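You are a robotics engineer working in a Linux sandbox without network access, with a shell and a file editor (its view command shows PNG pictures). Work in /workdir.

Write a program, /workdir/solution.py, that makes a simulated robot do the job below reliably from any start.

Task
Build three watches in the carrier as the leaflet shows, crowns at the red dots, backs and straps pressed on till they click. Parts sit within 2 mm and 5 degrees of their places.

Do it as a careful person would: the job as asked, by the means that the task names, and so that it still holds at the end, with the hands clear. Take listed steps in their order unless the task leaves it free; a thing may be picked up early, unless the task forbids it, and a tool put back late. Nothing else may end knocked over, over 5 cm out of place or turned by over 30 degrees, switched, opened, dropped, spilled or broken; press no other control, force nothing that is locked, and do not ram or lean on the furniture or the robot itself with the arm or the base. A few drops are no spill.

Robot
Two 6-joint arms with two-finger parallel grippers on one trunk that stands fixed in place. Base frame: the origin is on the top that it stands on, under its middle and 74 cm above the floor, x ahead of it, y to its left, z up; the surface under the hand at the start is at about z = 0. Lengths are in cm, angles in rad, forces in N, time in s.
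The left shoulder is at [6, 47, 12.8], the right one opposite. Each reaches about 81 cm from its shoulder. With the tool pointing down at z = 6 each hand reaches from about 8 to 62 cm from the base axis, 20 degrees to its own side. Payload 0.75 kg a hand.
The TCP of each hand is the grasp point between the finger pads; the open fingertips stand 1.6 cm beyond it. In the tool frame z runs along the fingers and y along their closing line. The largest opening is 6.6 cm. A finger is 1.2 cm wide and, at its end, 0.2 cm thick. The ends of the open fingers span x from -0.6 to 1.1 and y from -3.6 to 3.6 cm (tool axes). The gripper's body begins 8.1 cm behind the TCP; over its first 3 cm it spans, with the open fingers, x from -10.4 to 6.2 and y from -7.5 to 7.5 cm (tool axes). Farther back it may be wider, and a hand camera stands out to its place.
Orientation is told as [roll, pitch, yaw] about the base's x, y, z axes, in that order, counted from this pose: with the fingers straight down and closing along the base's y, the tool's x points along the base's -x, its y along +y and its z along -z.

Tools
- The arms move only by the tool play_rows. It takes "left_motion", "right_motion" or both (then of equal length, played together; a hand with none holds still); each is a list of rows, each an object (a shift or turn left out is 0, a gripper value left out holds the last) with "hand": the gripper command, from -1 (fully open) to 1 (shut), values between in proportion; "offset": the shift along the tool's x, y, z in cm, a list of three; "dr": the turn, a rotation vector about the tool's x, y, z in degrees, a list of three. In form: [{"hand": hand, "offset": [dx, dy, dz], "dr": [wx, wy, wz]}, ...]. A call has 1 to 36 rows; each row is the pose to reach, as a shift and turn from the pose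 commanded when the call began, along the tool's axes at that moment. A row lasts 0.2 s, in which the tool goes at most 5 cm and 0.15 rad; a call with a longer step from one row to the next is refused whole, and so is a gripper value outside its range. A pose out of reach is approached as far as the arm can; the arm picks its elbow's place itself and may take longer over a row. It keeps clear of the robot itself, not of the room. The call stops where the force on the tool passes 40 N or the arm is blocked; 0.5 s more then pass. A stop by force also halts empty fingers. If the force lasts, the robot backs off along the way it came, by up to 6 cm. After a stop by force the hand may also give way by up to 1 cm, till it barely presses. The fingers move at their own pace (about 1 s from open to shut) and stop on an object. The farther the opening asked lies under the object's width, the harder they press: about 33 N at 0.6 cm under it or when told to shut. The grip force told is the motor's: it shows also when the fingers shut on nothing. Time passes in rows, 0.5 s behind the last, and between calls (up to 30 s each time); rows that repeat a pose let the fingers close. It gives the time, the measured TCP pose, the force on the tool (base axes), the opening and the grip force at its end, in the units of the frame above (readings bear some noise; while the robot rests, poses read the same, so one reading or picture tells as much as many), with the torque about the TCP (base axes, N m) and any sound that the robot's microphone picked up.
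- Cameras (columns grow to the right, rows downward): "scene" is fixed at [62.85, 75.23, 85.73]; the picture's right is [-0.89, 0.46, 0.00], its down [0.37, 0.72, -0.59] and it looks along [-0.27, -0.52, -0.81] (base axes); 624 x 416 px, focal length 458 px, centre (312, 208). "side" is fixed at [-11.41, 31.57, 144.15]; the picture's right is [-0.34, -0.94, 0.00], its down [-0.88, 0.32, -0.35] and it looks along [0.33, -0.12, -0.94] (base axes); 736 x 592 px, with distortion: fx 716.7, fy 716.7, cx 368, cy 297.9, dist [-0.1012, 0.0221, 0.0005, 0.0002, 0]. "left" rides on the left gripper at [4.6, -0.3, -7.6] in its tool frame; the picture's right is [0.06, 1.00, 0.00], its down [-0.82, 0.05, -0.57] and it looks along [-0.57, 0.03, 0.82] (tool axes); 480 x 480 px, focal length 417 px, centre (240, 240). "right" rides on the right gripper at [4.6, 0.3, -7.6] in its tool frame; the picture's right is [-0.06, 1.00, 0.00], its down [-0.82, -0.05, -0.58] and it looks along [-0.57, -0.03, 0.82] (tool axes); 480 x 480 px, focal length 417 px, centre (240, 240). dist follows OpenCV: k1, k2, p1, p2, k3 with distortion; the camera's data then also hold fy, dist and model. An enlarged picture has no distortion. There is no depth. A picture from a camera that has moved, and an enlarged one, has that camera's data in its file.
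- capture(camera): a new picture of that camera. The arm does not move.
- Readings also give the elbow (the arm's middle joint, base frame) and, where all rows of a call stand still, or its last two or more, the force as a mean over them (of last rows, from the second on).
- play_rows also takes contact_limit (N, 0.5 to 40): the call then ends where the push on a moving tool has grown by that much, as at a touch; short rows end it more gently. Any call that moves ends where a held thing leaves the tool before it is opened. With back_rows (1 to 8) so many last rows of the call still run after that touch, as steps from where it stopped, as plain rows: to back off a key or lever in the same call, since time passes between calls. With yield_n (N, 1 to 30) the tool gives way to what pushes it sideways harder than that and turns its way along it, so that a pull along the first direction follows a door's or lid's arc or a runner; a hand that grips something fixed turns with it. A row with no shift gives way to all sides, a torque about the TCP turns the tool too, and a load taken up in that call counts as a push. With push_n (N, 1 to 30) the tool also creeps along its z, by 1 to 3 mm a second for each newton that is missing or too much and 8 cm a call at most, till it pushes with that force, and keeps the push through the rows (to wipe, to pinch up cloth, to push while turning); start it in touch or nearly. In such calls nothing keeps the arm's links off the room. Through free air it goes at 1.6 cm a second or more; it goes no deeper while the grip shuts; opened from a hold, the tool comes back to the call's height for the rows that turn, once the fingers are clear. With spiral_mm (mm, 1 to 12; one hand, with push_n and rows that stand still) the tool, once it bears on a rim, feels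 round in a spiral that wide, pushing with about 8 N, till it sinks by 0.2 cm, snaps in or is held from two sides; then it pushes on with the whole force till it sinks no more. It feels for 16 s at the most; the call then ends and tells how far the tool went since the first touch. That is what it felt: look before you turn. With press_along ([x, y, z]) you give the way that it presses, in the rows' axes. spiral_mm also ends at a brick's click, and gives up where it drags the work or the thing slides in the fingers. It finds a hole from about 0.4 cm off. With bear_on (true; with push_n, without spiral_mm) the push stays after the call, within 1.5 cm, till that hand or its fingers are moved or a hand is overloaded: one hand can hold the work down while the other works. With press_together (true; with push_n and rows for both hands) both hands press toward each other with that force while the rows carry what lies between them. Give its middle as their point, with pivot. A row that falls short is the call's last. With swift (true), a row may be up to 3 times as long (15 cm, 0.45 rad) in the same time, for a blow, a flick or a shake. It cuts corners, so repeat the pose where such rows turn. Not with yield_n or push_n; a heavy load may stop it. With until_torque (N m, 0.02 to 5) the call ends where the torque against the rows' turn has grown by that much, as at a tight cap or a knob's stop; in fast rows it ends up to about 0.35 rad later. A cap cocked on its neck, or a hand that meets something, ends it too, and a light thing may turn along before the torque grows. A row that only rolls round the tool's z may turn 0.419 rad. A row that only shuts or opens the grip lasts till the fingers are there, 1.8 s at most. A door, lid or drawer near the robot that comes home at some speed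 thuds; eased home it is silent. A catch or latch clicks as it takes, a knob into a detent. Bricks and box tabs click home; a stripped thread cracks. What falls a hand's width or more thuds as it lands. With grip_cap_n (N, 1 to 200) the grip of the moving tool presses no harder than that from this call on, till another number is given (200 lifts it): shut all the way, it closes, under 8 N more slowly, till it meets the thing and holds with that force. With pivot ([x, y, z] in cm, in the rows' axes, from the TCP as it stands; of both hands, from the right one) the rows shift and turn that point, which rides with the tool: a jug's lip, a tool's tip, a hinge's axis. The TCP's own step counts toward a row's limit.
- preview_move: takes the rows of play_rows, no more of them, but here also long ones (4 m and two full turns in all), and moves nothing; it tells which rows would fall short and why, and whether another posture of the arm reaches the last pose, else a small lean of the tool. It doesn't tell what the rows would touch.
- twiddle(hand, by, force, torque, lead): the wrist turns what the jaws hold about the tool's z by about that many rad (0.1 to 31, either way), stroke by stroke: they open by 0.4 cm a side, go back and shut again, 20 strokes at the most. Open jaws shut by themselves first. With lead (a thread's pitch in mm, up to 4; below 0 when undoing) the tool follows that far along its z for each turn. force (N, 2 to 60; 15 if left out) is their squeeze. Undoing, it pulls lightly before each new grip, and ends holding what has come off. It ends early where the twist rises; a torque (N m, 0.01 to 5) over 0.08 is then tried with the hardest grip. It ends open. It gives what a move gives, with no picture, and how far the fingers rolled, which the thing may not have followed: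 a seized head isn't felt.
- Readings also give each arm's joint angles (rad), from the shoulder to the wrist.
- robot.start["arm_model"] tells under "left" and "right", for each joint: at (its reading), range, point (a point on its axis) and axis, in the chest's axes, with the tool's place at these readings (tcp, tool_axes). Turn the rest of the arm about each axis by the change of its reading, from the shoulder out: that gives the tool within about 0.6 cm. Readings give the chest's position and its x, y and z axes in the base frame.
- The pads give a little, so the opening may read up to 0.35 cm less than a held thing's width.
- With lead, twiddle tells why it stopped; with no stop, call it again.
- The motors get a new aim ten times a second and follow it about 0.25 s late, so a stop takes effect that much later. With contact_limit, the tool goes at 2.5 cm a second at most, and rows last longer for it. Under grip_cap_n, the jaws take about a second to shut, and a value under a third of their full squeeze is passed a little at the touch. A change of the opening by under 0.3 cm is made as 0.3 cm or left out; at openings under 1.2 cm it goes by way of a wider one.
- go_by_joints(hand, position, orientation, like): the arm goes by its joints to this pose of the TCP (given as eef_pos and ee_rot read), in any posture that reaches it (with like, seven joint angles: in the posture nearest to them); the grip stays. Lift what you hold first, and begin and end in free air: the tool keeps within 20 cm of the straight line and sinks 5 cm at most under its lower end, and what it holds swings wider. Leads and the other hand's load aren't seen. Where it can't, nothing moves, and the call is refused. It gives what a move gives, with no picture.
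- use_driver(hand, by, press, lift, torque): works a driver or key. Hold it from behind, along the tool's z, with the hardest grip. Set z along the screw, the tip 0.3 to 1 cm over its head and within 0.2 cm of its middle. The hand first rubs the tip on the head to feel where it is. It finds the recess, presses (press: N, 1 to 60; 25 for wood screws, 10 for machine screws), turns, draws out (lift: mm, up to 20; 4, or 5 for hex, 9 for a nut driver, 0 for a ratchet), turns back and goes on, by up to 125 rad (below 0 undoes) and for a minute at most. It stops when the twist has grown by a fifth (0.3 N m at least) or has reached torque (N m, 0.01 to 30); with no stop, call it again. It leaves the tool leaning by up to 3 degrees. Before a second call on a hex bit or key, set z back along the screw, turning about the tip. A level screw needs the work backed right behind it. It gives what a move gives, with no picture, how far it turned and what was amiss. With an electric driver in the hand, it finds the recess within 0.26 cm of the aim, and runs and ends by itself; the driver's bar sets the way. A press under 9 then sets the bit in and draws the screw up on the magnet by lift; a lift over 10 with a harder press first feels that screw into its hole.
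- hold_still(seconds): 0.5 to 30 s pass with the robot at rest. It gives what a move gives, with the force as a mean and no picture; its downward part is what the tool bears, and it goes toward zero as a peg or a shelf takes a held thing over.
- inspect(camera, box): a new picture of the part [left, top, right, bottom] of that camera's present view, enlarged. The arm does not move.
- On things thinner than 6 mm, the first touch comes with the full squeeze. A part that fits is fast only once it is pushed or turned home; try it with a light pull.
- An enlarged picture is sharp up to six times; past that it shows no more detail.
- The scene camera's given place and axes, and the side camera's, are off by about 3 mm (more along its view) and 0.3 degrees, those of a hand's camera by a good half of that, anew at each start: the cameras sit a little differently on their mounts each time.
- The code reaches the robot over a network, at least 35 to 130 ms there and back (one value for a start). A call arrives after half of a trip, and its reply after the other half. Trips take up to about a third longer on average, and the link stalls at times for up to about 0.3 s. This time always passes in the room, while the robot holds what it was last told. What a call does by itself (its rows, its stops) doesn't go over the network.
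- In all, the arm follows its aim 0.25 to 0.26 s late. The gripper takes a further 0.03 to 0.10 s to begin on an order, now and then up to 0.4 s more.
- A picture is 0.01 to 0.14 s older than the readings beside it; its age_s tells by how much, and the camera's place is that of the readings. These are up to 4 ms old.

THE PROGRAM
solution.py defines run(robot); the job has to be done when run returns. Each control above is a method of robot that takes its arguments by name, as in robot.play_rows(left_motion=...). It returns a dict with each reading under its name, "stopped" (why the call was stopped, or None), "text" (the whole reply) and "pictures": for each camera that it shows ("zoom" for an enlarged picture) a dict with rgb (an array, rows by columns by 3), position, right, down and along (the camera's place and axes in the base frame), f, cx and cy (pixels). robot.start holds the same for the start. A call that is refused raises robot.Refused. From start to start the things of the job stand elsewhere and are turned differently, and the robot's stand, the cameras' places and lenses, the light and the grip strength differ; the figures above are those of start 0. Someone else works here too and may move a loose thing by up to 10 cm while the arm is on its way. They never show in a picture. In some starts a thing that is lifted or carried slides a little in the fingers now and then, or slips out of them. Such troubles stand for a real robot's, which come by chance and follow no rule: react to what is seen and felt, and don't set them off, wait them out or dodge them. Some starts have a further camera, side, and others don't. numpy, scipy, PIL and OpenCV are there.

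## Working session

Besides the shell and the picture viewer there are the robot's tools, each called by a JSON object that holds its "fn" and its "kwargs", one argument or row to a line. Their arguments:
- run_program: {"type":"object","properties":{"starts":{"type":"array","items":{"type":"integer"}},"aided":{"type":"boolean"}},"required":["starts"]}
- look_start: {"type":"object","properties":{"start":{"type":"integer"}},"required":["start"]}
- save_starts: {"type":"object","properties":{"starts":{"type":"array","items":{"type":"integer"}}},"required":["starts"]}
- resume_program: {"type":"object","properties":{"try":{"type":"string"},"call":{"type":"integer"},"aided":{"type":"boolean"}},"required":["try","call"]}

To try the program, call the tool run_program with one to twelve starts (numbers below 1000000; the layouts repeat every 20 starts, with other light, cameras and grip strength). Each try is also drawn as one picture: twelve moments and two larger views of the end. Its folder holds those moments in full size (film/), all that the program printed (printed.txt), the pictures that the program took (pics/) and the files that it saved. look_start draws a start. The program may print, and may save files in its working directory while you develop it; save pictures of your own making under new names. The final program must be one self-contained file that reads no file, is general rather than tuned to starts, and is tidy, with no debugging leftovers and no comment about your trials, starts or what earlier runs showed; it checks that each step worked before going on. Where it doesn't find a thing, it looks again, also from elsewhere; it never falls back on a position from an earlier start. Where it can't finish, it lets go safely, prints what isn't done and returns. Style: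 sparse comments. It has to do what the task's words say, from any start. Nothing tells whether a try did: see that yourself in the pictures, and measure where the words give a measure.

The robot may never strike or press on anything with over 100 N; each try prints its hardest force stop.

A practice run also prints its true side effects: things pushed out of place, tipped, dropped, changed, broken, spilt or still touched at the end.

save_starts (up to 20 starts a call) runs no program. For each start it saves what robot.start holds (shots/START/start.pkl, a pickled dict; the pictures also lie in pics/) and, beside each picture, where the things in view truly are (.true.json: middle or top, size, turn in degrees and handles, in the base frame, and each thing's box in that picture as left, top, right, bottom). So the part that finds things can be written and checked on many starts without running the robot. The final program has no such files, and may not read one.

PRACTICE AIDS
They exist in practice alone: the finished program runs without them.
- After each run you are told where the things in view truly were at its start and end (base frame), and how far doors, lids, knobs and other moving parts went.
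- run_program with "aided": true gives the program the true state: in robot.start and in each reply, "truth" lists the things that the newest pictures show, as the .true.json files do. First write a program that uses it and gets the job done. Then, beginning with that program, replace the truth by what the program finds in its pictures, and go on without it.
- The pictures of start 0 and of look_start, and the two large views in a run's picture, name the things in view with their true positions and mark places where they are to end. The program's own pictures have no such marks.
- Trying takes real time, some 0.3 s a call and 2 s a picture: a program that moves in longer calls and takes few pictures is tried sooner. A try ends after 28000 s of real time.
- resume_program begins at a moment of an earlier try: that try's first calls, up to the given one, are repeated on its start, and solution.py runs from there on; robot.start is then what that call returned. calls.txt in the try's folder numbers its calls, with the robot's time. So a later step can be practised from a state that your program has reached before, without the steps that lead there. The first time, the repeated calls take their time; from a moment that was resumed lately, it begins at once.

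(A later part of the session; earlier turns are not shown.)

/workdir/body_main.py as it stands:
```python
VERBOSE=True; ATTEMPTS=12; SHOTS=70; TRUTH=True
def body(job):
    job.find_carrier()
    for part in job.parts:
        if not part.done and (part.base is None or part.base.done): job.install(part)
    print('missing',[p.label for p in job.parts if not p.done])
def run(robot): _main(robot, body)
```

```bash
cd /workdir && ls && wc -l src/*.py hooks.py body_main.py && cat mk.sh && cat src/a_geom.py src/b_view.py
```

```text
an1.py
an10.py
an11.py
an12.py
an13.py
an14.py
an15.py
an2.py
an3.py
an4.py
an5.py
an6.py
an7.py
an8.py
an9.py
b1.pkl
body.py
body_main.py
body_press.py
bundle.py
carriers.pkl
col.py
dbg.py
dev.py
geo.py
hooks.py
kin.py
lg.sh
lib0.py
mem.txt
mk.sh
mont.py
o1.txt
o2.txt
ov.py
pics
plot.py
pv.py
resume.py
runs
shapefit.py
shapes_p.py
shots
sm.sh
solution.py
src
src_v1
src_v2
st1.py
start0
survey.py
t1.py
t10.py
t11.py
t12.py
t13.py
t14.py
t15.py
t2.py
t3.py
t4.py
t5.py
t6.py
t7.py
t8.py
t9.py
td.py
truth.py
ts.py
v
zv.py
  133 src/a_geom.py
  215 src/b_view.py
  103 src/c_parts.py
  169 src/c_search.py
   89 src/c_stray.py
   50 src/d_kin.py
  260 src/e_arm.py
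  691 src/g_job.py
  150 hooks.py
    7 body_main.py
 1867 total
# sh mk.sh [RUN CALL]
cd /workdir
python - "$@" <<'P' > resume.py
import sys,glob,pickle,base64,os
if len(sys.argv)<3: print('RESUME=None')
else:
    f=glob.glob('runs/%s*'%sys.argv[1])[0]+'/state.pkl'; n=int(sys.argv[2])
    print('RESUME=(%d,%r)'%(n,base64.b64encode(pickle.load(open(f,'rb'))[n]) if os.path.exists(f) else None))
P
cat src/*.py resume.py hooks.py survey.py body.py > solution.py; python -c "import solution"
import re
from functools import lru_cache

import cv2
import numpy as np
from scipy.spatial.transform import Rotation

inv = np.linalg.inv
norm = np.linalg.norm
DOWN = np.diag([-1.0, 1.0, -1.0])


# ---------------------------------------------------------------- poses (4 x 4, cm)

def pose(p=(0, 0, 0), R=None):
    T = np.eye(4)
    T[:3, 3] = p
    if R is not None:
        T[:3, :3] = R
    return T


def turn(w):
    return Rotation.from_rotvec(w).as_matrix()


def turn_of(R):
    return Rotation.from_matrix(R[:3, :3]).as_rotvec()


def flat(x=0.0, y=0.0, z=0.0, yaw=0.0):
    return pose((x, y, z), turn([0, 0, yaw]))


def step_pose(v):
    return pose(v[:3], turn(v[3:]))


def step_of(T):
    return np.r_[T[:3, 3], turn_of(T)]


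def yaw_of(T):
    return np.arctan2(T[1, 0] - T[0, 1], T[0, 0] + T[1, 1])


def tilt_of(T):
    return np.arccos(np.clip(T[2, 2], -1, 1))


def wrap(a):
    return (a + np.pi) % (2 * np.pi) - np.pi


def apply(T, X):
    return np.asarray(X, float) @ T[:3, :3].T + T[:3, 3]


def unit(v):
    return v / np.maximum(norm(v, axis=-1, keepdims=True), 1e-9)


# ---------------------------------------------------------------- shapes

def rect(x0, x1, y0, y1):
    return np.array([[x0, y0], [x1, y0], [x1, y1], [x0, y1]], float)


def rounded(a, b, r, n=4, at=(0, 0)):
    ang = np.linspace(0, np.pi / 2, n + 1)
    return np.array([[sx * (a - r) + r * np.cos(t + k * np.pi / 2), sy * (b - r) + r * np.sin(t + k * np.pi / 2)]
                     for k, (sx, sy) in enumerate([(1, 1), (-1, 1), (-1, -1), (1, -1)]) for t in ang]) + at


def disc(x, y, r, n=12):
    ang = np.arange(n) * 2 * np.pi / n
    return np.c_[x + r * np.cos(ang), y + r * np.sin(ang)]


def raised(outline, z):
    return np.c_[outline, np.full(len(outline), z)]


class Shape:
    """A union of convex solids, each with a material."""

    def __init__(self):
        self.solids, self.edges, self.planes = [], [], None

    def loft(self, rings, material, sharp=True):
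        rings = np.array(rings, float)
        middle = rings.mean((0, 1))
        nxt = np.roll(rings, -1, 1)
        sides = unit(np.cross(nxt[1:] - rings[:-1], rings[1:] - nxt[:-1]))
        mids = (rings[1:] + rings[:-1] + nxt[1:] + nxt[:-1]) / 4
        sides *= np.sign(((mids - middle) * sides).sum(-1, keepdims=True))
        caps = unit(np.cross(rings[[0, -1]] - middle, nxt[[0, -1]] - middle).sum(1))
        caps *= np.sign(((rings[[0, -1]].mean(1) - middle) * caps).sum(-1, keepdims=True))
        normals = np.vstack([sides.reshape(-1, 3), caps])
        on = np.vstack([mids.reshape(-1, 3), rings[[0, -1]].mean(1)])
        self.solids.append((normals, (normals * on).sum(1), rings.reshape(-1, 3), material))
        if sharp:
            n = rings.shape[1]
            faces = np.concatenate([np.tile(caps[0], (1, n, 1)), sides, np.tile(caps[1], (1, n, 1))])
            self.edges.append(np.stack([rings, nxt, faces[:-1], faces[1:]], 2).reshape(-1, 4, 3))
            self.edges.append(np.stack([rings[:-1], rings[1:], np.roll(sides, 1, 1), sides], 2).reshape(-1, 4, 3))
        return self

    def prism(self, outline, z0, z1, material, sharp=True):
        return self.loft([raised(outline, z0), raised(outline, z1)], material, sharp)

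    def label(self, outline, z, material):
        self.prism(outline, z - 0.01, z + 0.003, material)
        self.edges[-2:] = [self.edges[-2][len(outline):]]
        return self

    def ring(self, section, material):
        """A closed wall; section holds, for each corner of its cross-section, the outline that it follows."""
        section = np.array(section).transpose(1, 0, 2)
        for a, b in zip(section, np.roll(section, -1, 0)):
            self.loft([a, b], material)
            self.edges[-2:] = [self.edges[-1]]
        return self

    def lines(self):
        return np.concatenate(self.edges)

    def holds(self, X):
        """Which of the points X lie inside."""
        if self.planes is None:
            most = max(len(solid[1]) for solid in self.solids)
            self.planes = np.array([np.resize(np.c_[normals, -offsets], (most, 4)) for normals, offsets, _, _ in self.solids])
        return (self.planes @ np.c_[X, np.ones(len(X))].T < 0).all(1).any(0)


# ---------------------------------------------------------------- fitting shapes to pictures

PAINT = {'mat': (60, 110, 150), 'plate': (92, 95, 104), 'tray': (135, 135, 142), 'gold': (212, 172, 98),
         'dot': (205, 35, 40), 'black': (38, 38, 41), 'white': (228, 226, 222), 'pink': (242, 152, 175),
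         'screen': (150, 150, 156), 'flex': (225, 145, 30), 'pcb': (150, 28, 42), 'steel': (185, 183, 186),
         'tape': (205, 168, 15), 'lens': (25, 26, 30), 'green': (60, 180, 90), 'diode': (140, 148, 170),
         'foil': (185, 183, 186), 'mirror': (100, 100, 104), 'finger': (40, 40, 44), 'other': (205, 205, 210)}
MATERIALS = list(PAINT)
COLOURS = np.array(list(PAINT.values()), float)
PLATE_PAINT, TRAY, BLACK, TAPE, FOIL, MIRROR, FINGER, OTHER = map(
    MATERIALS.index, ('plate', 'tray', 'black', 'tape', 'foil', 'mirror', 'finger', 'other'))


class Picture:
    def __init__(self, data):
        self.rgb = np.asarray(data['rgb'])[..., :3].astype(np.uint8)
        self.f = float(data['f'])
        self.centre = np.array([data['cx'], data['cy']], float) - 0.5
        self.size = np.array(self.rgb.shape[1::-1])
        u, _, vt = np.linalg.svd(np.array([data['right'], data['down'], data['along']], float).T)
        self.told = pose(data['position'], u @ vt)

    def project(self, Y):
        return Y[..., :2] / np.maximum(Y[..., 2:], 0.5) * self.f + self.centre

    def rays(self, uv):
        uv = np.asarray(uv, float)
        return np.concatenate([(uv - self.centre) / self.f, np.ones(uv.shape[:-1] + (1,))], -1)

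    def inside(self, uv, margin=0):
        return ((uv >= margin) & (uv <= self.size - 1 - margin)).all(-1)

    @lru_cache(8)
    def smooth(self, sigma):
        return cv2.GaussianBlur(self.rgb.astype(np.float32), (0, 0), sigma)

    def sample(self, uv, sigma=0.8):
        grid = uv.reshape(len(uv), -1, 2).astype(np.float32)
        got = cv2.remap(self.smooth(sigma), grid, None, cv2.INTER_LINEAR, borderMode=cv2.BORDER_REPLICATE)
        return got.reshape(uv.shape[:-1] + (3,))


def cast(pic, scene, uv, ground):
    """What the pixels uv see of scene, a list of (shape, pose in the camera): depth, material, normal, index."""
    rays = pic.rays(uv)
    depth = np.full(len(uv), 1e4)
    material = np.full(len(uv), MATERIALS.index(ground))
    normal = np.tile(scene[0][1][:3, 2], (len(uv), 1))
    owner = np.full(len(uv), -1)
    for index, (shape, M) in enumerate(scene):
        eye = -M[:3, :3].T @ M[:3, 3]
        dirs = rays @ M[:3, :3]
        for normals, offsets, corners, name in shape.solids:
            Y = apply(M, corners)
            if Y[:, 2].min() > 0.5:
                box = pic.project(Y)
                near = np.flatnonzero(((uv >= box.min(0)) & (uv <= box.max(0))).all(1))
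            else:
                near = np.arange(len(uv))
            if not len(near):
                continue
            slope = dirs[near] @ normals.T
            t = (offsets - normals @ eye) / np.where(np.abs(slope) < 1e-9, 1e-9, slope)
            enter = np.where(slope < 0, t, -1e9)
            first = enter.max(1)
            hit = (first < np.where(slope < 0, 1e9, t).min(1)) & (first > 0) & (first < depth[near])
            at = near[hit]
            depth[at], material[at], owner[at] = first[hit], MATERIALS.index(name), index
            normal[at] = normals[enter[hit].argmax(1)] @ M[:3, :3].T
    return depth, material, normal, owner


class Marks:
    """Points on the edges of scene[0] that the picture should show, with the change of colour across them."""

    def __init__(self, pic, scene, ground, creases=False, fingers=False):
        shape, M = scene[0]
        E = shape.lines()
        eye = -M[:3, :3].T @ M[:3, 3]
        facing = (((eye - E[:, 0])[:, None] * E[:, 2:]).sum(-1) > 0).any(1)
        A, B = apply(M, E[:, 0]), apply(M, E[:, 1])
        length = norm(pic.project(A) - pic.project(B), axis=1)
        gap = np.clip(length[facing].sum() / 400, 3, 6)
        count = np.where(facing & (length > 2.5) & (np.maximum(A[:, 2], B[:, 2]) > 2),
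                         np.clip(np.round(length / gap), 1, 150), 0).astype(int)
        edge = np.repeat(np.arange(len(E)), count)
        t = (np.arange(len(edge)) - np.repeat(np.cumsum(count) - count, count) + 0.5) / count[edge]
        Y = A[edge] + t[:, None] * (B - A)[edge]
        keep = pic.inside(pic.project(Y), 4) & (Y[:, 2] > 2)
        edge, t, Y = edge[keep], t[keep], Y[keep]
        uv = pic.project(Y)
        along = unit(pic.project(Y + 0.01 * unit(B - A)[edge]) - uv)
        across = along[:, ::-1] * [1, -1]
        wide = 4 + pic.f / 140
        probes = [uv + k * across for k in (-0.3, 0.3, -2.0, 2.0, -wide, wide)]
        depth, material, normal, owner = (a.reshape((6, len(uv)) + a.shape[1:])
                                          for a in cast(pic, scene, np.concatenate(probes), ground))
        slack = 0.02 + 3 * Y[:, 2] / pic.f
        keep = (depth[:2].min(0) > Y[:, 2] - slack) & (owner[:2] == 0).any(0) & (material[:4] != OTHER).all(0)
        if not fingers:
            keep &= (material != FINGER).all(0)
        crease = material[0] == material[1]
        bent = ((normal[0] * normal[1]).sum(1) < 0.8) | (np.abs(depth[0] - depth[1]) > 0.15)
        colours = COLOURS[material[2:4]]
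        change = colours[1] - colours[0]
        crease |= norm(change, axis=1) < 22
        # The light on a steep face is unknown, so there only the change of hue counts.
        steep = normal[2:4] @ M[:3, 2] < 0.7
        own = unit(np.where(steep[0][:, None], colours[0], colours[1]))
        hue = change - own * (change * own).sum(1, keepdims=True)
        by_hue = steep.any(0) & (norm(hue, axis=1) > 30) & (not fingers)
        change = np.where(by_hue[:, None], hue, change)
        keep &= (~crease | (bent & creases)) & (material[0] == material[2]) & (material[1] == material[3])
        self.edge, self.t, self.crease = edge[keep], t[keep], crease[keep]
        self.X = (E[edge, 0] + t[:, None] * (E[edge, 1] - E[edge, 0]))[keep]
        self.across, self.along = across[keep], along[keep]
        self.change = np.where(self.crease[:, None], 3 ** -0.5, unit(change[keep]))
        shiny = np.isin(material[2:4], (FOIL, MIRROR)).any(0) & (material[2:4] != TAPE).all(0)
        self.weight = np.where(shiny & (pic.f > 600), 0.15, np.where(by_hue, 0.4, 1.0))[keep]
        # Glossy black may look lighter than the grey beside it.
        self.glossy = (((material[2:4] == BLACK) & ~steep).any(0) & np.isin(material[2:4], (PLATE_PAINT, TRAY)).any(0))[keep]

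    def strength(self, slope, pick=slice(None), crease=0.6):
        """How well the colour slopes (mark, place, rgb) match."""
        s = (slope * self.change[pick, None]).sum(-1)
        return np.where(self.crease[pick, None], crease * np.abs(s), np.where(self.glossy[pick, None], np.maximum(s, -0.6 * s), s))

    def seek(self, pic, M, reach):
        """The best edge within reach px of each mark: its place and its strength."""
        uv = pic.project(apply(M, self.X))
        sigma = 0.8 if reach < 6 else 1.4
        k = np.arange(-np.ceil(reach) - 2, np.ceil(reach) + 2.1, 1.0)
        line = uv[:, None] + k[None, :, None] * self.across[:, None]
        profile = sum(pic.sample(line + s * self.along[:, None], sigma) for s in (-2, 0, 2)) / 3
        s = self.strength((profile[:, 2:] - profile[:, :-2]) / 2)
        left, mid, right, k = s[:, :-2], s[:, 1:-1], s[:, 2:], k[2:-2]
        peak = (mid >= left) & (mid > right) & (mid > 0)
        best = np.where(peak, mid * np.exp(-0.5 * (k / (0.8 * reach)) ** 2), 0).argmax(1)
        i = np.arange(len(uv)), best
        shift = k[best] + 0.5 * (left[i] - right[i]) / np.minimum(left[i] - 2 * mid[i] + right[i], -1e-6) * peak[i]
        found = uv + shift[:, None] * self.across
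        return found, np.where(peak[i] & pic.inside(found, 2), mid[i] * sigma / 0.8, 0)

    def slide(self, pic, M, reach):
        """The shift in the picture, up to reach px, at which the marks match best, and that match."""
        pick = np.arange(0, len(self.X), len(self.X) // 250 + 1)
        uv = pic.project(apply(M, self.X))
        best, score = np.zeros(2), 0.0
        while True:
            pitch = max(1.5, reach / 14)
            sigma = round(max(1.0, 0.6 * pitch), 1)
            k = np.arange(-np.ceil(reach / pitch), np.ceil(reach / pitch) + 0.1) * pitch
            shifts = best + np.stack(np.meshgrid(k, k), -1).reshape(-1, 2)
            at, n = uv[pick, None] + shifts, sigma * self.across[pick, None]
            s = np.tanh(self.strength(pic.sample(at + n, sigma) - pic.sample(at - n, sigma), pick, 0.3) / 45) * pic.inside(at)
            total = s.mean(0)
            best, score = shifts[total.argmax()], total.max()
            if pitch <= 2.5:
                return best, score
            reach = 2.5 * pitch


def jacobian(pic, M, X, across):
    """How far each mark moves across its edge for a step of the shape in its own axes."""
    Y = apply(M, X)
    g = np.c_[across, -(across * Y[:, :2]).sum(1) / Y[:, 2]] * (pic.f / Y[:, 2:]) @ M[:3, :3]
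    return np.c_[g, np.cross(X, g)]


class Fit:
    def __init__(self, M, share=0.0, count=0, spread=None, error=9.0):
        self.M, self.share, self.count, self.error = M, share, count, error
        self.spread = np.eye(6) if spread is None else spread


def best_of(fits):
    return max(fits, key=lambda f: f.count * f.share, default=Fit(None))


def fit(pic, shape, M0, doubt, others=(), ground='mat', slide=0, reach=8, creases=False, fingers=False):
    """Fit the pose of shape in the camera, from the guess M0 with the given doubts (own axes, cm and rad)."""
    M = M0.copy()
    prior = np.diag(1 / np.asarray(doubt, float) ** 2) if np.ndim(doubt) == 1 else inv(doubt)

    def look(crease):
        return Marks(pic, [(shape, M)] + list(others), ground, creases=crease, fingers=fingers)

    marks = look(False)
    if len(marks.X) < 8:
        return Fit(M0)
    if slide:
        shift, _ = marks.slide(pic, M, slide)
        M[:2, 3] += shift * apply(M, marks.X)[:, 2].mean() / pic.f
    reaches = [r for r in (16, 11, 8, 5.5, 4, 3, 2.5, 2.5) if r <= reach]
    for k, r in enumerate(reaches):
        if (k == 0 and slide) or r in (8, 4) or (creases and r == 3):
            marks = look(creases and r <= 3)
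            if len(marks.X) < 8:
                return Fit(M0)
        found, strength = marks.seek(pic, M, r)
        trust = np.clip((strength - 1.0) / 6, 0, 1) * marks.weight
        for _ in range(3):
            miss = ((found - pic.project(apply(M, marks.X))) * marks.across).sum(1)
            J = jacobian(pic, M, marks.X, marks.across)
            w = trust / (1 + (miss / (0.3 * r)) ** 2) ** 2 / (0.6 * r) ** 2
            H = J.T @ (J * w[:, None]) + prior
            M = M @ step_pose(np.linalg.solve(H, J.T @ (w * miss) - prior @ step_of(inv(M0) @ M)))
    good = (np.abs(miss) < 1.5) & (strength > 2)
    sure = ~marks.crease
    result = Fit(M, np.average(good[sure], weights=marks.weight[sure]) if sure.any() else 0.0, int(good.sum()), inv(H),
                 float(np.sqrt((miss[good] ** 2).mean())) if good.any() else 9.0)
    result.marks, result.good, result.found = marks, good, found
    return result
```

```bash
cd /workdir && cat src/c_parts.py src/c_search.py
```

```text
# ---------------------------------------------------------------- the things (own axes: x to the crown, z up)

TINTS = ('black', 'white', 'pink')
LANES = (-8.0, 0.0, 8.0)
CORNERS = ((1, 1), (1, -1), (-1, 1), (-1, -1))
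PLATE = -0.37


def nest_shape(tint, x=0.0, s=None):
    s = (s or Shape()).prism(rect(x - 2.297, x + 2.297, -3.555, 3.555), PLATE, 0, 'gold')
    s.label(rect(x - 1.39, x + 1.39, -1.196, 1.196), 0, tint).label(disc(x + 2.9, 0, 0.326), PLATE, 'dot')
    for y in (5.536, -4.925, -8.015):
        s.prism(rect(x - 0.794, x + 0.794, y - 0.3, y + 0.3), PLATE, 0.645, 'gold')
    for k in CORNERS:
        s.prism(rect(2.08, 2.305, 1.095, 1.905) * k + [x, 0], 0, 0.375, 'gold')
        s.prism(rect(1.195, 1.905, 3.28, 3.507) * k + [x, 0], 0, 0.375, 'gold')
    return s


def carrier_shape(tints):
    s = Shape().prism(rect(-12.46, 12.46, -12.46, 14.8), PLATE - 0.92, PLATE, 'plate')
    for x, tint in zip(LANES, tints):
        nest_shape(tint, x, s).prism(rect(x - 0.794, x + 0.794, 11.435, 12.035), PLATE, 0.645, 'gold')
        s.label(rect(x - 1.42, x + 1.42, 12.99, 14.64), PLATE, tint)
    return s


def case_shape(tint):
    def wall(inset, z):
        return raised(rounded(1.953 - inset, 2.302 - inset, 0.795 - inset), z)
    s = Shape().ring([wall(0, 0.24), wall(0, 0.99), wall(0.04, 1.05), wall(0.21, 1.05), wall(0.314, 0.94),
                      wall(0.314, 0.24)], tint)
    s.prism(rounded(1.85, 2.2, 0.7), 0.25, 0.295, tint, False)
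    s.label(rect(-1.293, 1.293, -1.645, 1.645), 0.295, 'screen').label(rect(-0.3, 0.897, -1.248, -0.35), 0.3, 'flex')
    for k in CORNERS:
        s.prism(rect(1.16, 1.488, 2.15, 3.158) * k, 0.13, 0.94, tint)
    for k in CORNERS[:2]:
        s.prism(rect(-1.17, 1.17, 2.2, 3.105) * k, 0.16, 0.323, tint)
    s.loft([np.c_[np.full(12, x), disc(0, 0.635, 0.3)] for x in (1.93, 2.17)], 'other', False)
    return s.prism(np.array([[-1.7, 1.215], [-0.865, 2.05], [-1.55, 1.9]]), 0.29, 0.745, 'gold')


def board_shape(_=None):
    def wall(inset, z):
        return raised(rounded(1.3 - inset, 1.5 - inset, 0.25 - inset, 2, (0, -0.35)), z)
    a, b, c, k = 1.588, 1.93, 0.298, 0.797
    outline = [[a, c - b], [a, b - c], [a - c, b], [k - a, b], [-a, b - k], [-a, c - b], [c - a, -b], [a - c, -b]]
    s = Shape().prism(np.array(outline), 0, 0.1, 'pcb')
    s.ring([wall(0, 0.1), wall(0, 0.36), wall(0.045, 0.42), wall(0.1, 0.42), wall(0.2, 0.3), wall(0.2, 0.1)], 'black')
    s.prism(rect(-1.2, 1.2, -1.75, 1.05), 0.1, 0.12, 'black', False)
    for y in -0.9 + 0.39 * np.arange(6):
        s.label(rect(1.372, 1.56, y - 0.12, y + 0.12), 0.1, 'gold')
    plug = rect(-0.595, 1.0, 1.24, 1.795)
    return s.prism(plug, 0.1, 0.315, 'black', False).label(plug, 0.315, 'steel')


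def cell_shape(_=None):
    top = rect(-1.045, 1.045, -1.251, 1.251)
    s = Shape().prism(top, 0.03, 0.35, 'mirror', False).label(top, 0.35, 'foil')
    return s.label(rect(-0.966, 0.966, 0.79, 1.184), 0.4, 'tape')


def back_shape(tint):
    s = Shape().prism(rounded(1.9, 2.25, 0.745), 0.256, 0.385, tint)
    s.loft([raised(disc(0, 0, 1.245, 24), 0.385), raised(disc(0, 0, 1.146, 24), 0.6)], 'lens')
    for k in (-0.4, 0.4):
        s.label(rect(-0.114, 0.114, -0.114, 0.114) + [k, 0], 0.6, 'green')
        s.label(rect(-0.114, 0.114, -0.114, 0.114) + [0, k], 0.6, 'diode')
    return s


def holed_shape(tint):
    s = Shape().prism(rect(-1.083, 1.083, 0.025, 0.74), 0.07, 0.598, tint)
    s.prism(np.vstack([rounded(1.091, 11.87, 0.9)[:10], [[-1.091, 0.65], [1.091, 0.65]]]), 0.285, 0.6, tint)
    for k in range(8):
        s.label(rect(-0.2, 0.2, -0.1, 0.1) + [0, 5.575 + 0.7 * k], 0.6, 'tray' if tint == 'black' else 'black')
    return s


def buckle_shape(tint):
    s = Shape().prism(rect(-1.083, 1.083, -0.74, -0.025), 0.07, 0.598, tint)
    s.prism(rect(-1.091, 1.091, -7.83, -0.65), 0.31, 0.6, tint).prism(rect(-1.27, 1.27, -7.11, -6.46), 0.18, 0.8, tint)
    for x in (-1.25, 0, 1.25):
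        s.prism(rect(x - 0.12, x + 0.12, -9.0, -7.5), 0.35, 0.6, 'other', False)
    return s.prism(rect(-1.25, 1.25, -9.15, -8.9), 0.35, 0.6, 'other', False)


def finger_shape(opening, length=5.636):
    """Both fingers, from the point midway between their ends, in the tool's axes."""
    s = Shape()
    tip = rect(-0.505, 0.505, 0.002, 0.153)
    root = tip + (rect(-2.39, 1.685, 0.506, 2.484) - tip) * length / 5.636
    for k in CORNERS[:2]:
        s.loft([raised((tip + [0, opening / 2]) * k, 0), raised((root + [0, opening / 2]) * k, -length)], 'finger')
    return s


@lru_cache(None)
def shape_of(kind, tint=None):
    return {'carrier': carrier_shape, 'nest': nest_shape, 'case': case_shape, 'board': board_shape, 'cell': cell_shape,
            'back': back_shape, 'buckle': buckle_shape, 'holed': holed_shape}[kind](tint)


# ---------------------------------------------------------------- finding things in a picture

GRAIN = 4.0
SLANT = np.radians(33)
SIGNS = {'nest': ('gold', 'round'), 'case': ('flex', 'screen'), 'board': ('pcb', 'black'), 'cell': ('tape', 'foil'),
         'back': ('green', 'lens')}


def tints_of(kind):
    return (None,) if kind in ('board', 'cell') else TINTS


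@lru_cache(None)
def bounds(kind):
    corners = np.vstack([solid[2] for solid in shape_of(kind, tints_of(kind)[-1]).solids])
    return np.array([corners.min(0), corners.max(0)])


@lru_cache(None)
def pattern(kind, yaw):
    """The materials that a map of the ground shows round a thing's middle; -1 where it is not."""
    half = int(norm(np.ptp(bounds(kind), axis=0)) / 2 * GRAIN) + 4
    k = np.arange(-2 * half - 0.5, 2 * half + 1) / (2 * GRAIN)
    grid = np.stack(np.meshgrid(k, k, [0.0], indexing='ij'), -1).reshape(-1, 3)
    along = np.array([np.sin(SLANT), 0, -np.cos(SLANT)])
    pic = Picture({'rgb': np.zeros((1, 1, 3)), 'f': 1e3, 'cx': 0, 'cy': 0, 'position': -100 * along,
                   'right': [0, 1, 0], 'down': np.cross(along, [0, 1, 0]), 'along': along})
    M = inv(pic.told) @ flat(yaw=yaw) @ pose(-bounds(kind).mean(0))
    uv = pic.project(apply(inv(pic.told), grid))
    _, material, _, owner = cast(pic, [(shape_of(kind, tints_of(kind)[-1]), M)], uv, 'mat')
    return np.where(owner < 0, -1, material).reshape(len(k), len(k))


def ground_map(pic, z):
    """The picture laid flat at height z, with the hidden parts filled in smoothly, and the map's pose."""
    height = pic.eye[2, 3] - z
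    corner = flat(*pic.eye[:2, 3], z, np.arctan2(pic.eye[1, 2], pic.eye[0, 2])) @ pose((-1, -0.95 * height, 0))
    grid = np.stack(np.meshgrid(np.arange(0, 1.75 * height, 1 / GRAIN), np.arange(0, 1.9 * height, 1 / GRAIN), [0.0],
                                indexing='ij'), -1)[:, :, 0]
    uv = pic.project(apply(inv(pic.eye) @ corner, grid))
    seen = pic.inside(uv) & (cast(pic, pic.blocked, uv.reshape(-1, 2), 'mat')[3] < 0).reshape(uv.shape[:2])
    seen = cv2.erode(seen.astype(np.float32), np.ones((3, 3)))[..., None]
    image = pic.sample(uv, round(float(np.clip(0.3 * pic.f / (1.3 * height * GRAIN), 0.7, 2.5)), 1)) * seen
    fill = cv2.GaussianBlur(image, (0, 0), 6) / (cv2.GaussianBlur(seen, (0, 0), 6)[..., None] + 1e-4)
    return image + fill * (1 - seen), seen[..., 0], corner


def candidates(pic, kind, ground, z, heading, most=7):
    """The tints and poses at which the colours of a thing standing at height z correlate best with the picture."""
    image, seen, corner = ground_map(pic, z + bounds(kind)[:, 2].mean())
    planes = [np.ascontiguousarray(image[..., c]) - 128 for c in range(3)]
    square = sum(p * p for p in planes)
    count = 60 if np.ptp(bounds(kind)[:, 1]) > 8 else 30
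    yaws = [yaw for yaw in np.arange(count) * 2 * np.pi / count
            if heading is None or abs(wrap(yaw + yaw_of(corner) - heading)) < 0.9]
    scores = []
    for yaw in yaws:
        material = pattern(kind, yaw)
        size = (len(material) // 2,) * 2
        weight = cv2.dilate((material >= 0).astype(np.float32), disc_kernel(4))
        weight = cv2.resize(weight, size, interpolation=cv2.INTER_AREA)
        weight /= weight.sum()
        variance = cv2.filter2D(square, -1, weight) - sum(cv2.filter2D(p, -1, weight) ** 2 for p in planes)
        spread = np.sqrt(np.maximum(variance, 0) + 60) / (cv2.filter2D(seen, -1, weight) ** 2 + 1e-3)
        for tint in tints_of(kind):
            colours = np.vstack([COLOURS, PAINT[ground]]).astype(np.float32)
            colours[MATERIALS.index('pink')] = PAINT[tint or 'pink']
            wanted = cv2.resize(colours[material], size, interpolation=cv2.INTER_AREA)
            wanted -= (wanted * weight[..., None]).sum((0, 1))
            wanted *= weight[..., None] / np.sqrt((wanted ** 2 * weight[..., None]).sum())
            scores.append(sum(cv2.filter2D(p, -1, wanted[..., c]) for c, p in enumerate(planes)) / spread)
    scores = np.array(scores)
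    best = scores.max(0)
    peaks = np.argwhere((best == cv2.dilate(best, disc_kernel(6))) & (best > 0.3))
    for i, j in sorted(peaks, key=lambda at: -best[at[0], at[1]])[:most]:
        yaw, tint = divmod(scores[:, i, j].argmax(), len(tints_of(kind)))
        yield tints_of(kind)[tint], corner @ flat(i / GRAIN, j / GRAIN, 0, yaws[yaw])


def disc_kernel(r):
    return cv2.getStructuringElement(cv2.MORPH_ELLIPSE, (2 * r + 1, 2 * r + 1))


class Likeness:
    """Compares the picture with scene[0]: the part of it in view, the median colour on each material and round it,
    and how much of the picture's variance these colours explain."""

    def __init__(self, pic, scene):
        shape, M = scene[0]
        Y = apply(M, np.vstack([solid[2] for solid in shape.solids]))
        box, margin = pic.project(Y), 0.6 * pic.f / max(Y[:, 2].mean(), 5)
        low, high = np.clip([box.min(0) - margin, box.max(0) + margin], -pic.size, 2 * pic.size)
        pitch = max(0.7, np.sqrt(np.prod(high - low) / 6000))
        uv = np.stack(np.meshgrid(*(np.arange(a, b + pitch, pitch) for a, b in zip(low, high))), -1)
        _, material, _, owner = cast(pic, scene[:1], uv.reshape(-1, 2), 'mat')
        material, own = material.reshape(uv.shape[:2]), owner.reshape(uv.shape[:2]) == 0
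        clear = (cast(pic, scene, uv.reshape(-1, 2), 'mat')[3] <= 0).reshape(own.shape) & pic.inside(uv)
        near = (cv2.dilate(own.astype(np.uint8), disc_kernel(int(margin / pitch) + 1)) > 0) & clear
        self.shown = (own & clear).sum() / max(own.sum(), 1)
        rgb = pic.sample(uv)
        parts = {name: near & own & (material == k) for k, name in enumerate(MATERIALS)}
        parts['round'] = near & ~own
        self.colours = {name: np.median(rgb[at], 0) for name, at in parts.items() if at.sum() > 3}
        self.rosy = {name: np.percentile(rgb[parts[name]] @ [0.5, -1, 0.5], 70) for name in self.colours}
        self.match = 0.0
        if len(self.colours) > 1:
            drawn = rgb.copy()
            for name, colour in self.colours.items():
                drawn[parts[name]] = colour
            drawn = cv2.GaussianBlur(drawn, (0, 0), 1.0 / pitch)
            self.match = 1 - ((drawn - rgb)[near] ** 2).sum() / (rgb[near].var(0).sum() * near.sum() + 1)

    def tint(self, name):
        if name not in self.colours or 'round' not in self.colours:
            return None
        if self.rosy[name] > 17:
            return 'pink'
        return 'white' if self.colours[name].sum() > 1.15 * self.colours['round'].sum() else 'black'

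    def signed(self, kind):
        """Whether the thing's telltale colour is there."""
        a, b = SIGNS[kind]
        if a not in self.colours or b not in self.colours:
            return False
        seen, wanted = self.colours[a] - self.colours[b], np.subtract(PAINT[a], PAINT.get(b, 0))
        seen, wanted = seen - seen.mean(), unit(wanted - wanted.mean())
        return seen @ wanted > max(14, 0.8 * norm(seen))


def strap_length_fits(pic, kind, M, colours, tint):
    """Whether the strap's colour runs the whole length of this kind of strap, and no farther."""
    def off(y):
        at = np.stack(np.meshgrid([-0.7, -0.45, 0.45, 0.7], y + np.linspace(-0.4, 0.4, 5), [0.6]), -1).reshape(-1, 3)
        return np.mean(norm(pic.sample(pic.project(apply(M, at))) - colours[tint], axis=1))
    inside, beyond = ((0.7, 3, 5, 7, 9, 10.8), (-1.6, 13)) if kind == 'holed' else ((-0.7, -2.5, -4, -5.5), (1.2, -8.6))
    worst, least = max(map(off, inside)), min(map(off, beyond))
    if DEBUG: DEBUG.note = '%.0f %.0f' % (worst, least)
    return least > max(1.2 * worst, 27)


def detect(pic, kind, ground, z, heading=None):
    """The things of a kind that the picture shows in full, each as (tint, pose, match); heading is about their yaw."""
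    found = []
    middle = pose(bounds(kind).mean(0))

    def attempt(tint, at):
        f = fit(pic, shape_of(kind, tint), inv(pic.eye) @ at @ inv(middle), [1, 1, 1, 0.05, 0.05, 0.15],
                pic.blocked, ground, slide=0.9 * pic.f / norm((at - pic.eye)[:3, 3]), reach=5.5)
        return f, Likeness(pic, [(shape_of(kind, tint), f.M)] + pic.blocked)

    for tint, at in candidates(pic, kind, ground, z, heading):
        if any(norm((T @ middle - at)[:2, 3]) < 2 for _, T, _ in found):
            continue
        flips = (0, np.pi) if heading is None else (0,)
        f, like = max((attempt(tint, at @ flat(yaw=yaw)) for yaw in flips), key=lambda pair: pair[1].match)
        if tint and like.tint(tint) not in (tint, None):
            tint = like.tint(tint)
            f, like = attempt(tint, pic.eye @ f.M @ middle)
        T = pic.eye @ f.M
        ok = (like.shown > 0.85 and like.match > 0.3 and f.share > (0.5 if kind in ('board', 'case') else 0.73) and abs(T[2, 3] - z) < 5 and T[2, 2] > 0.95
              and like.tint(tint) == tint
              and (like.signed(kind) if kind in SIGNS else strap_length_fits(pic, kind, f.M, like.colours, tint)))
        if DEBUG: DEBUG(kind, tint, ok, f, like, pic)
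        if ok:
            found.append((tint, T, like.match))
    return found
DEBUG=None
```

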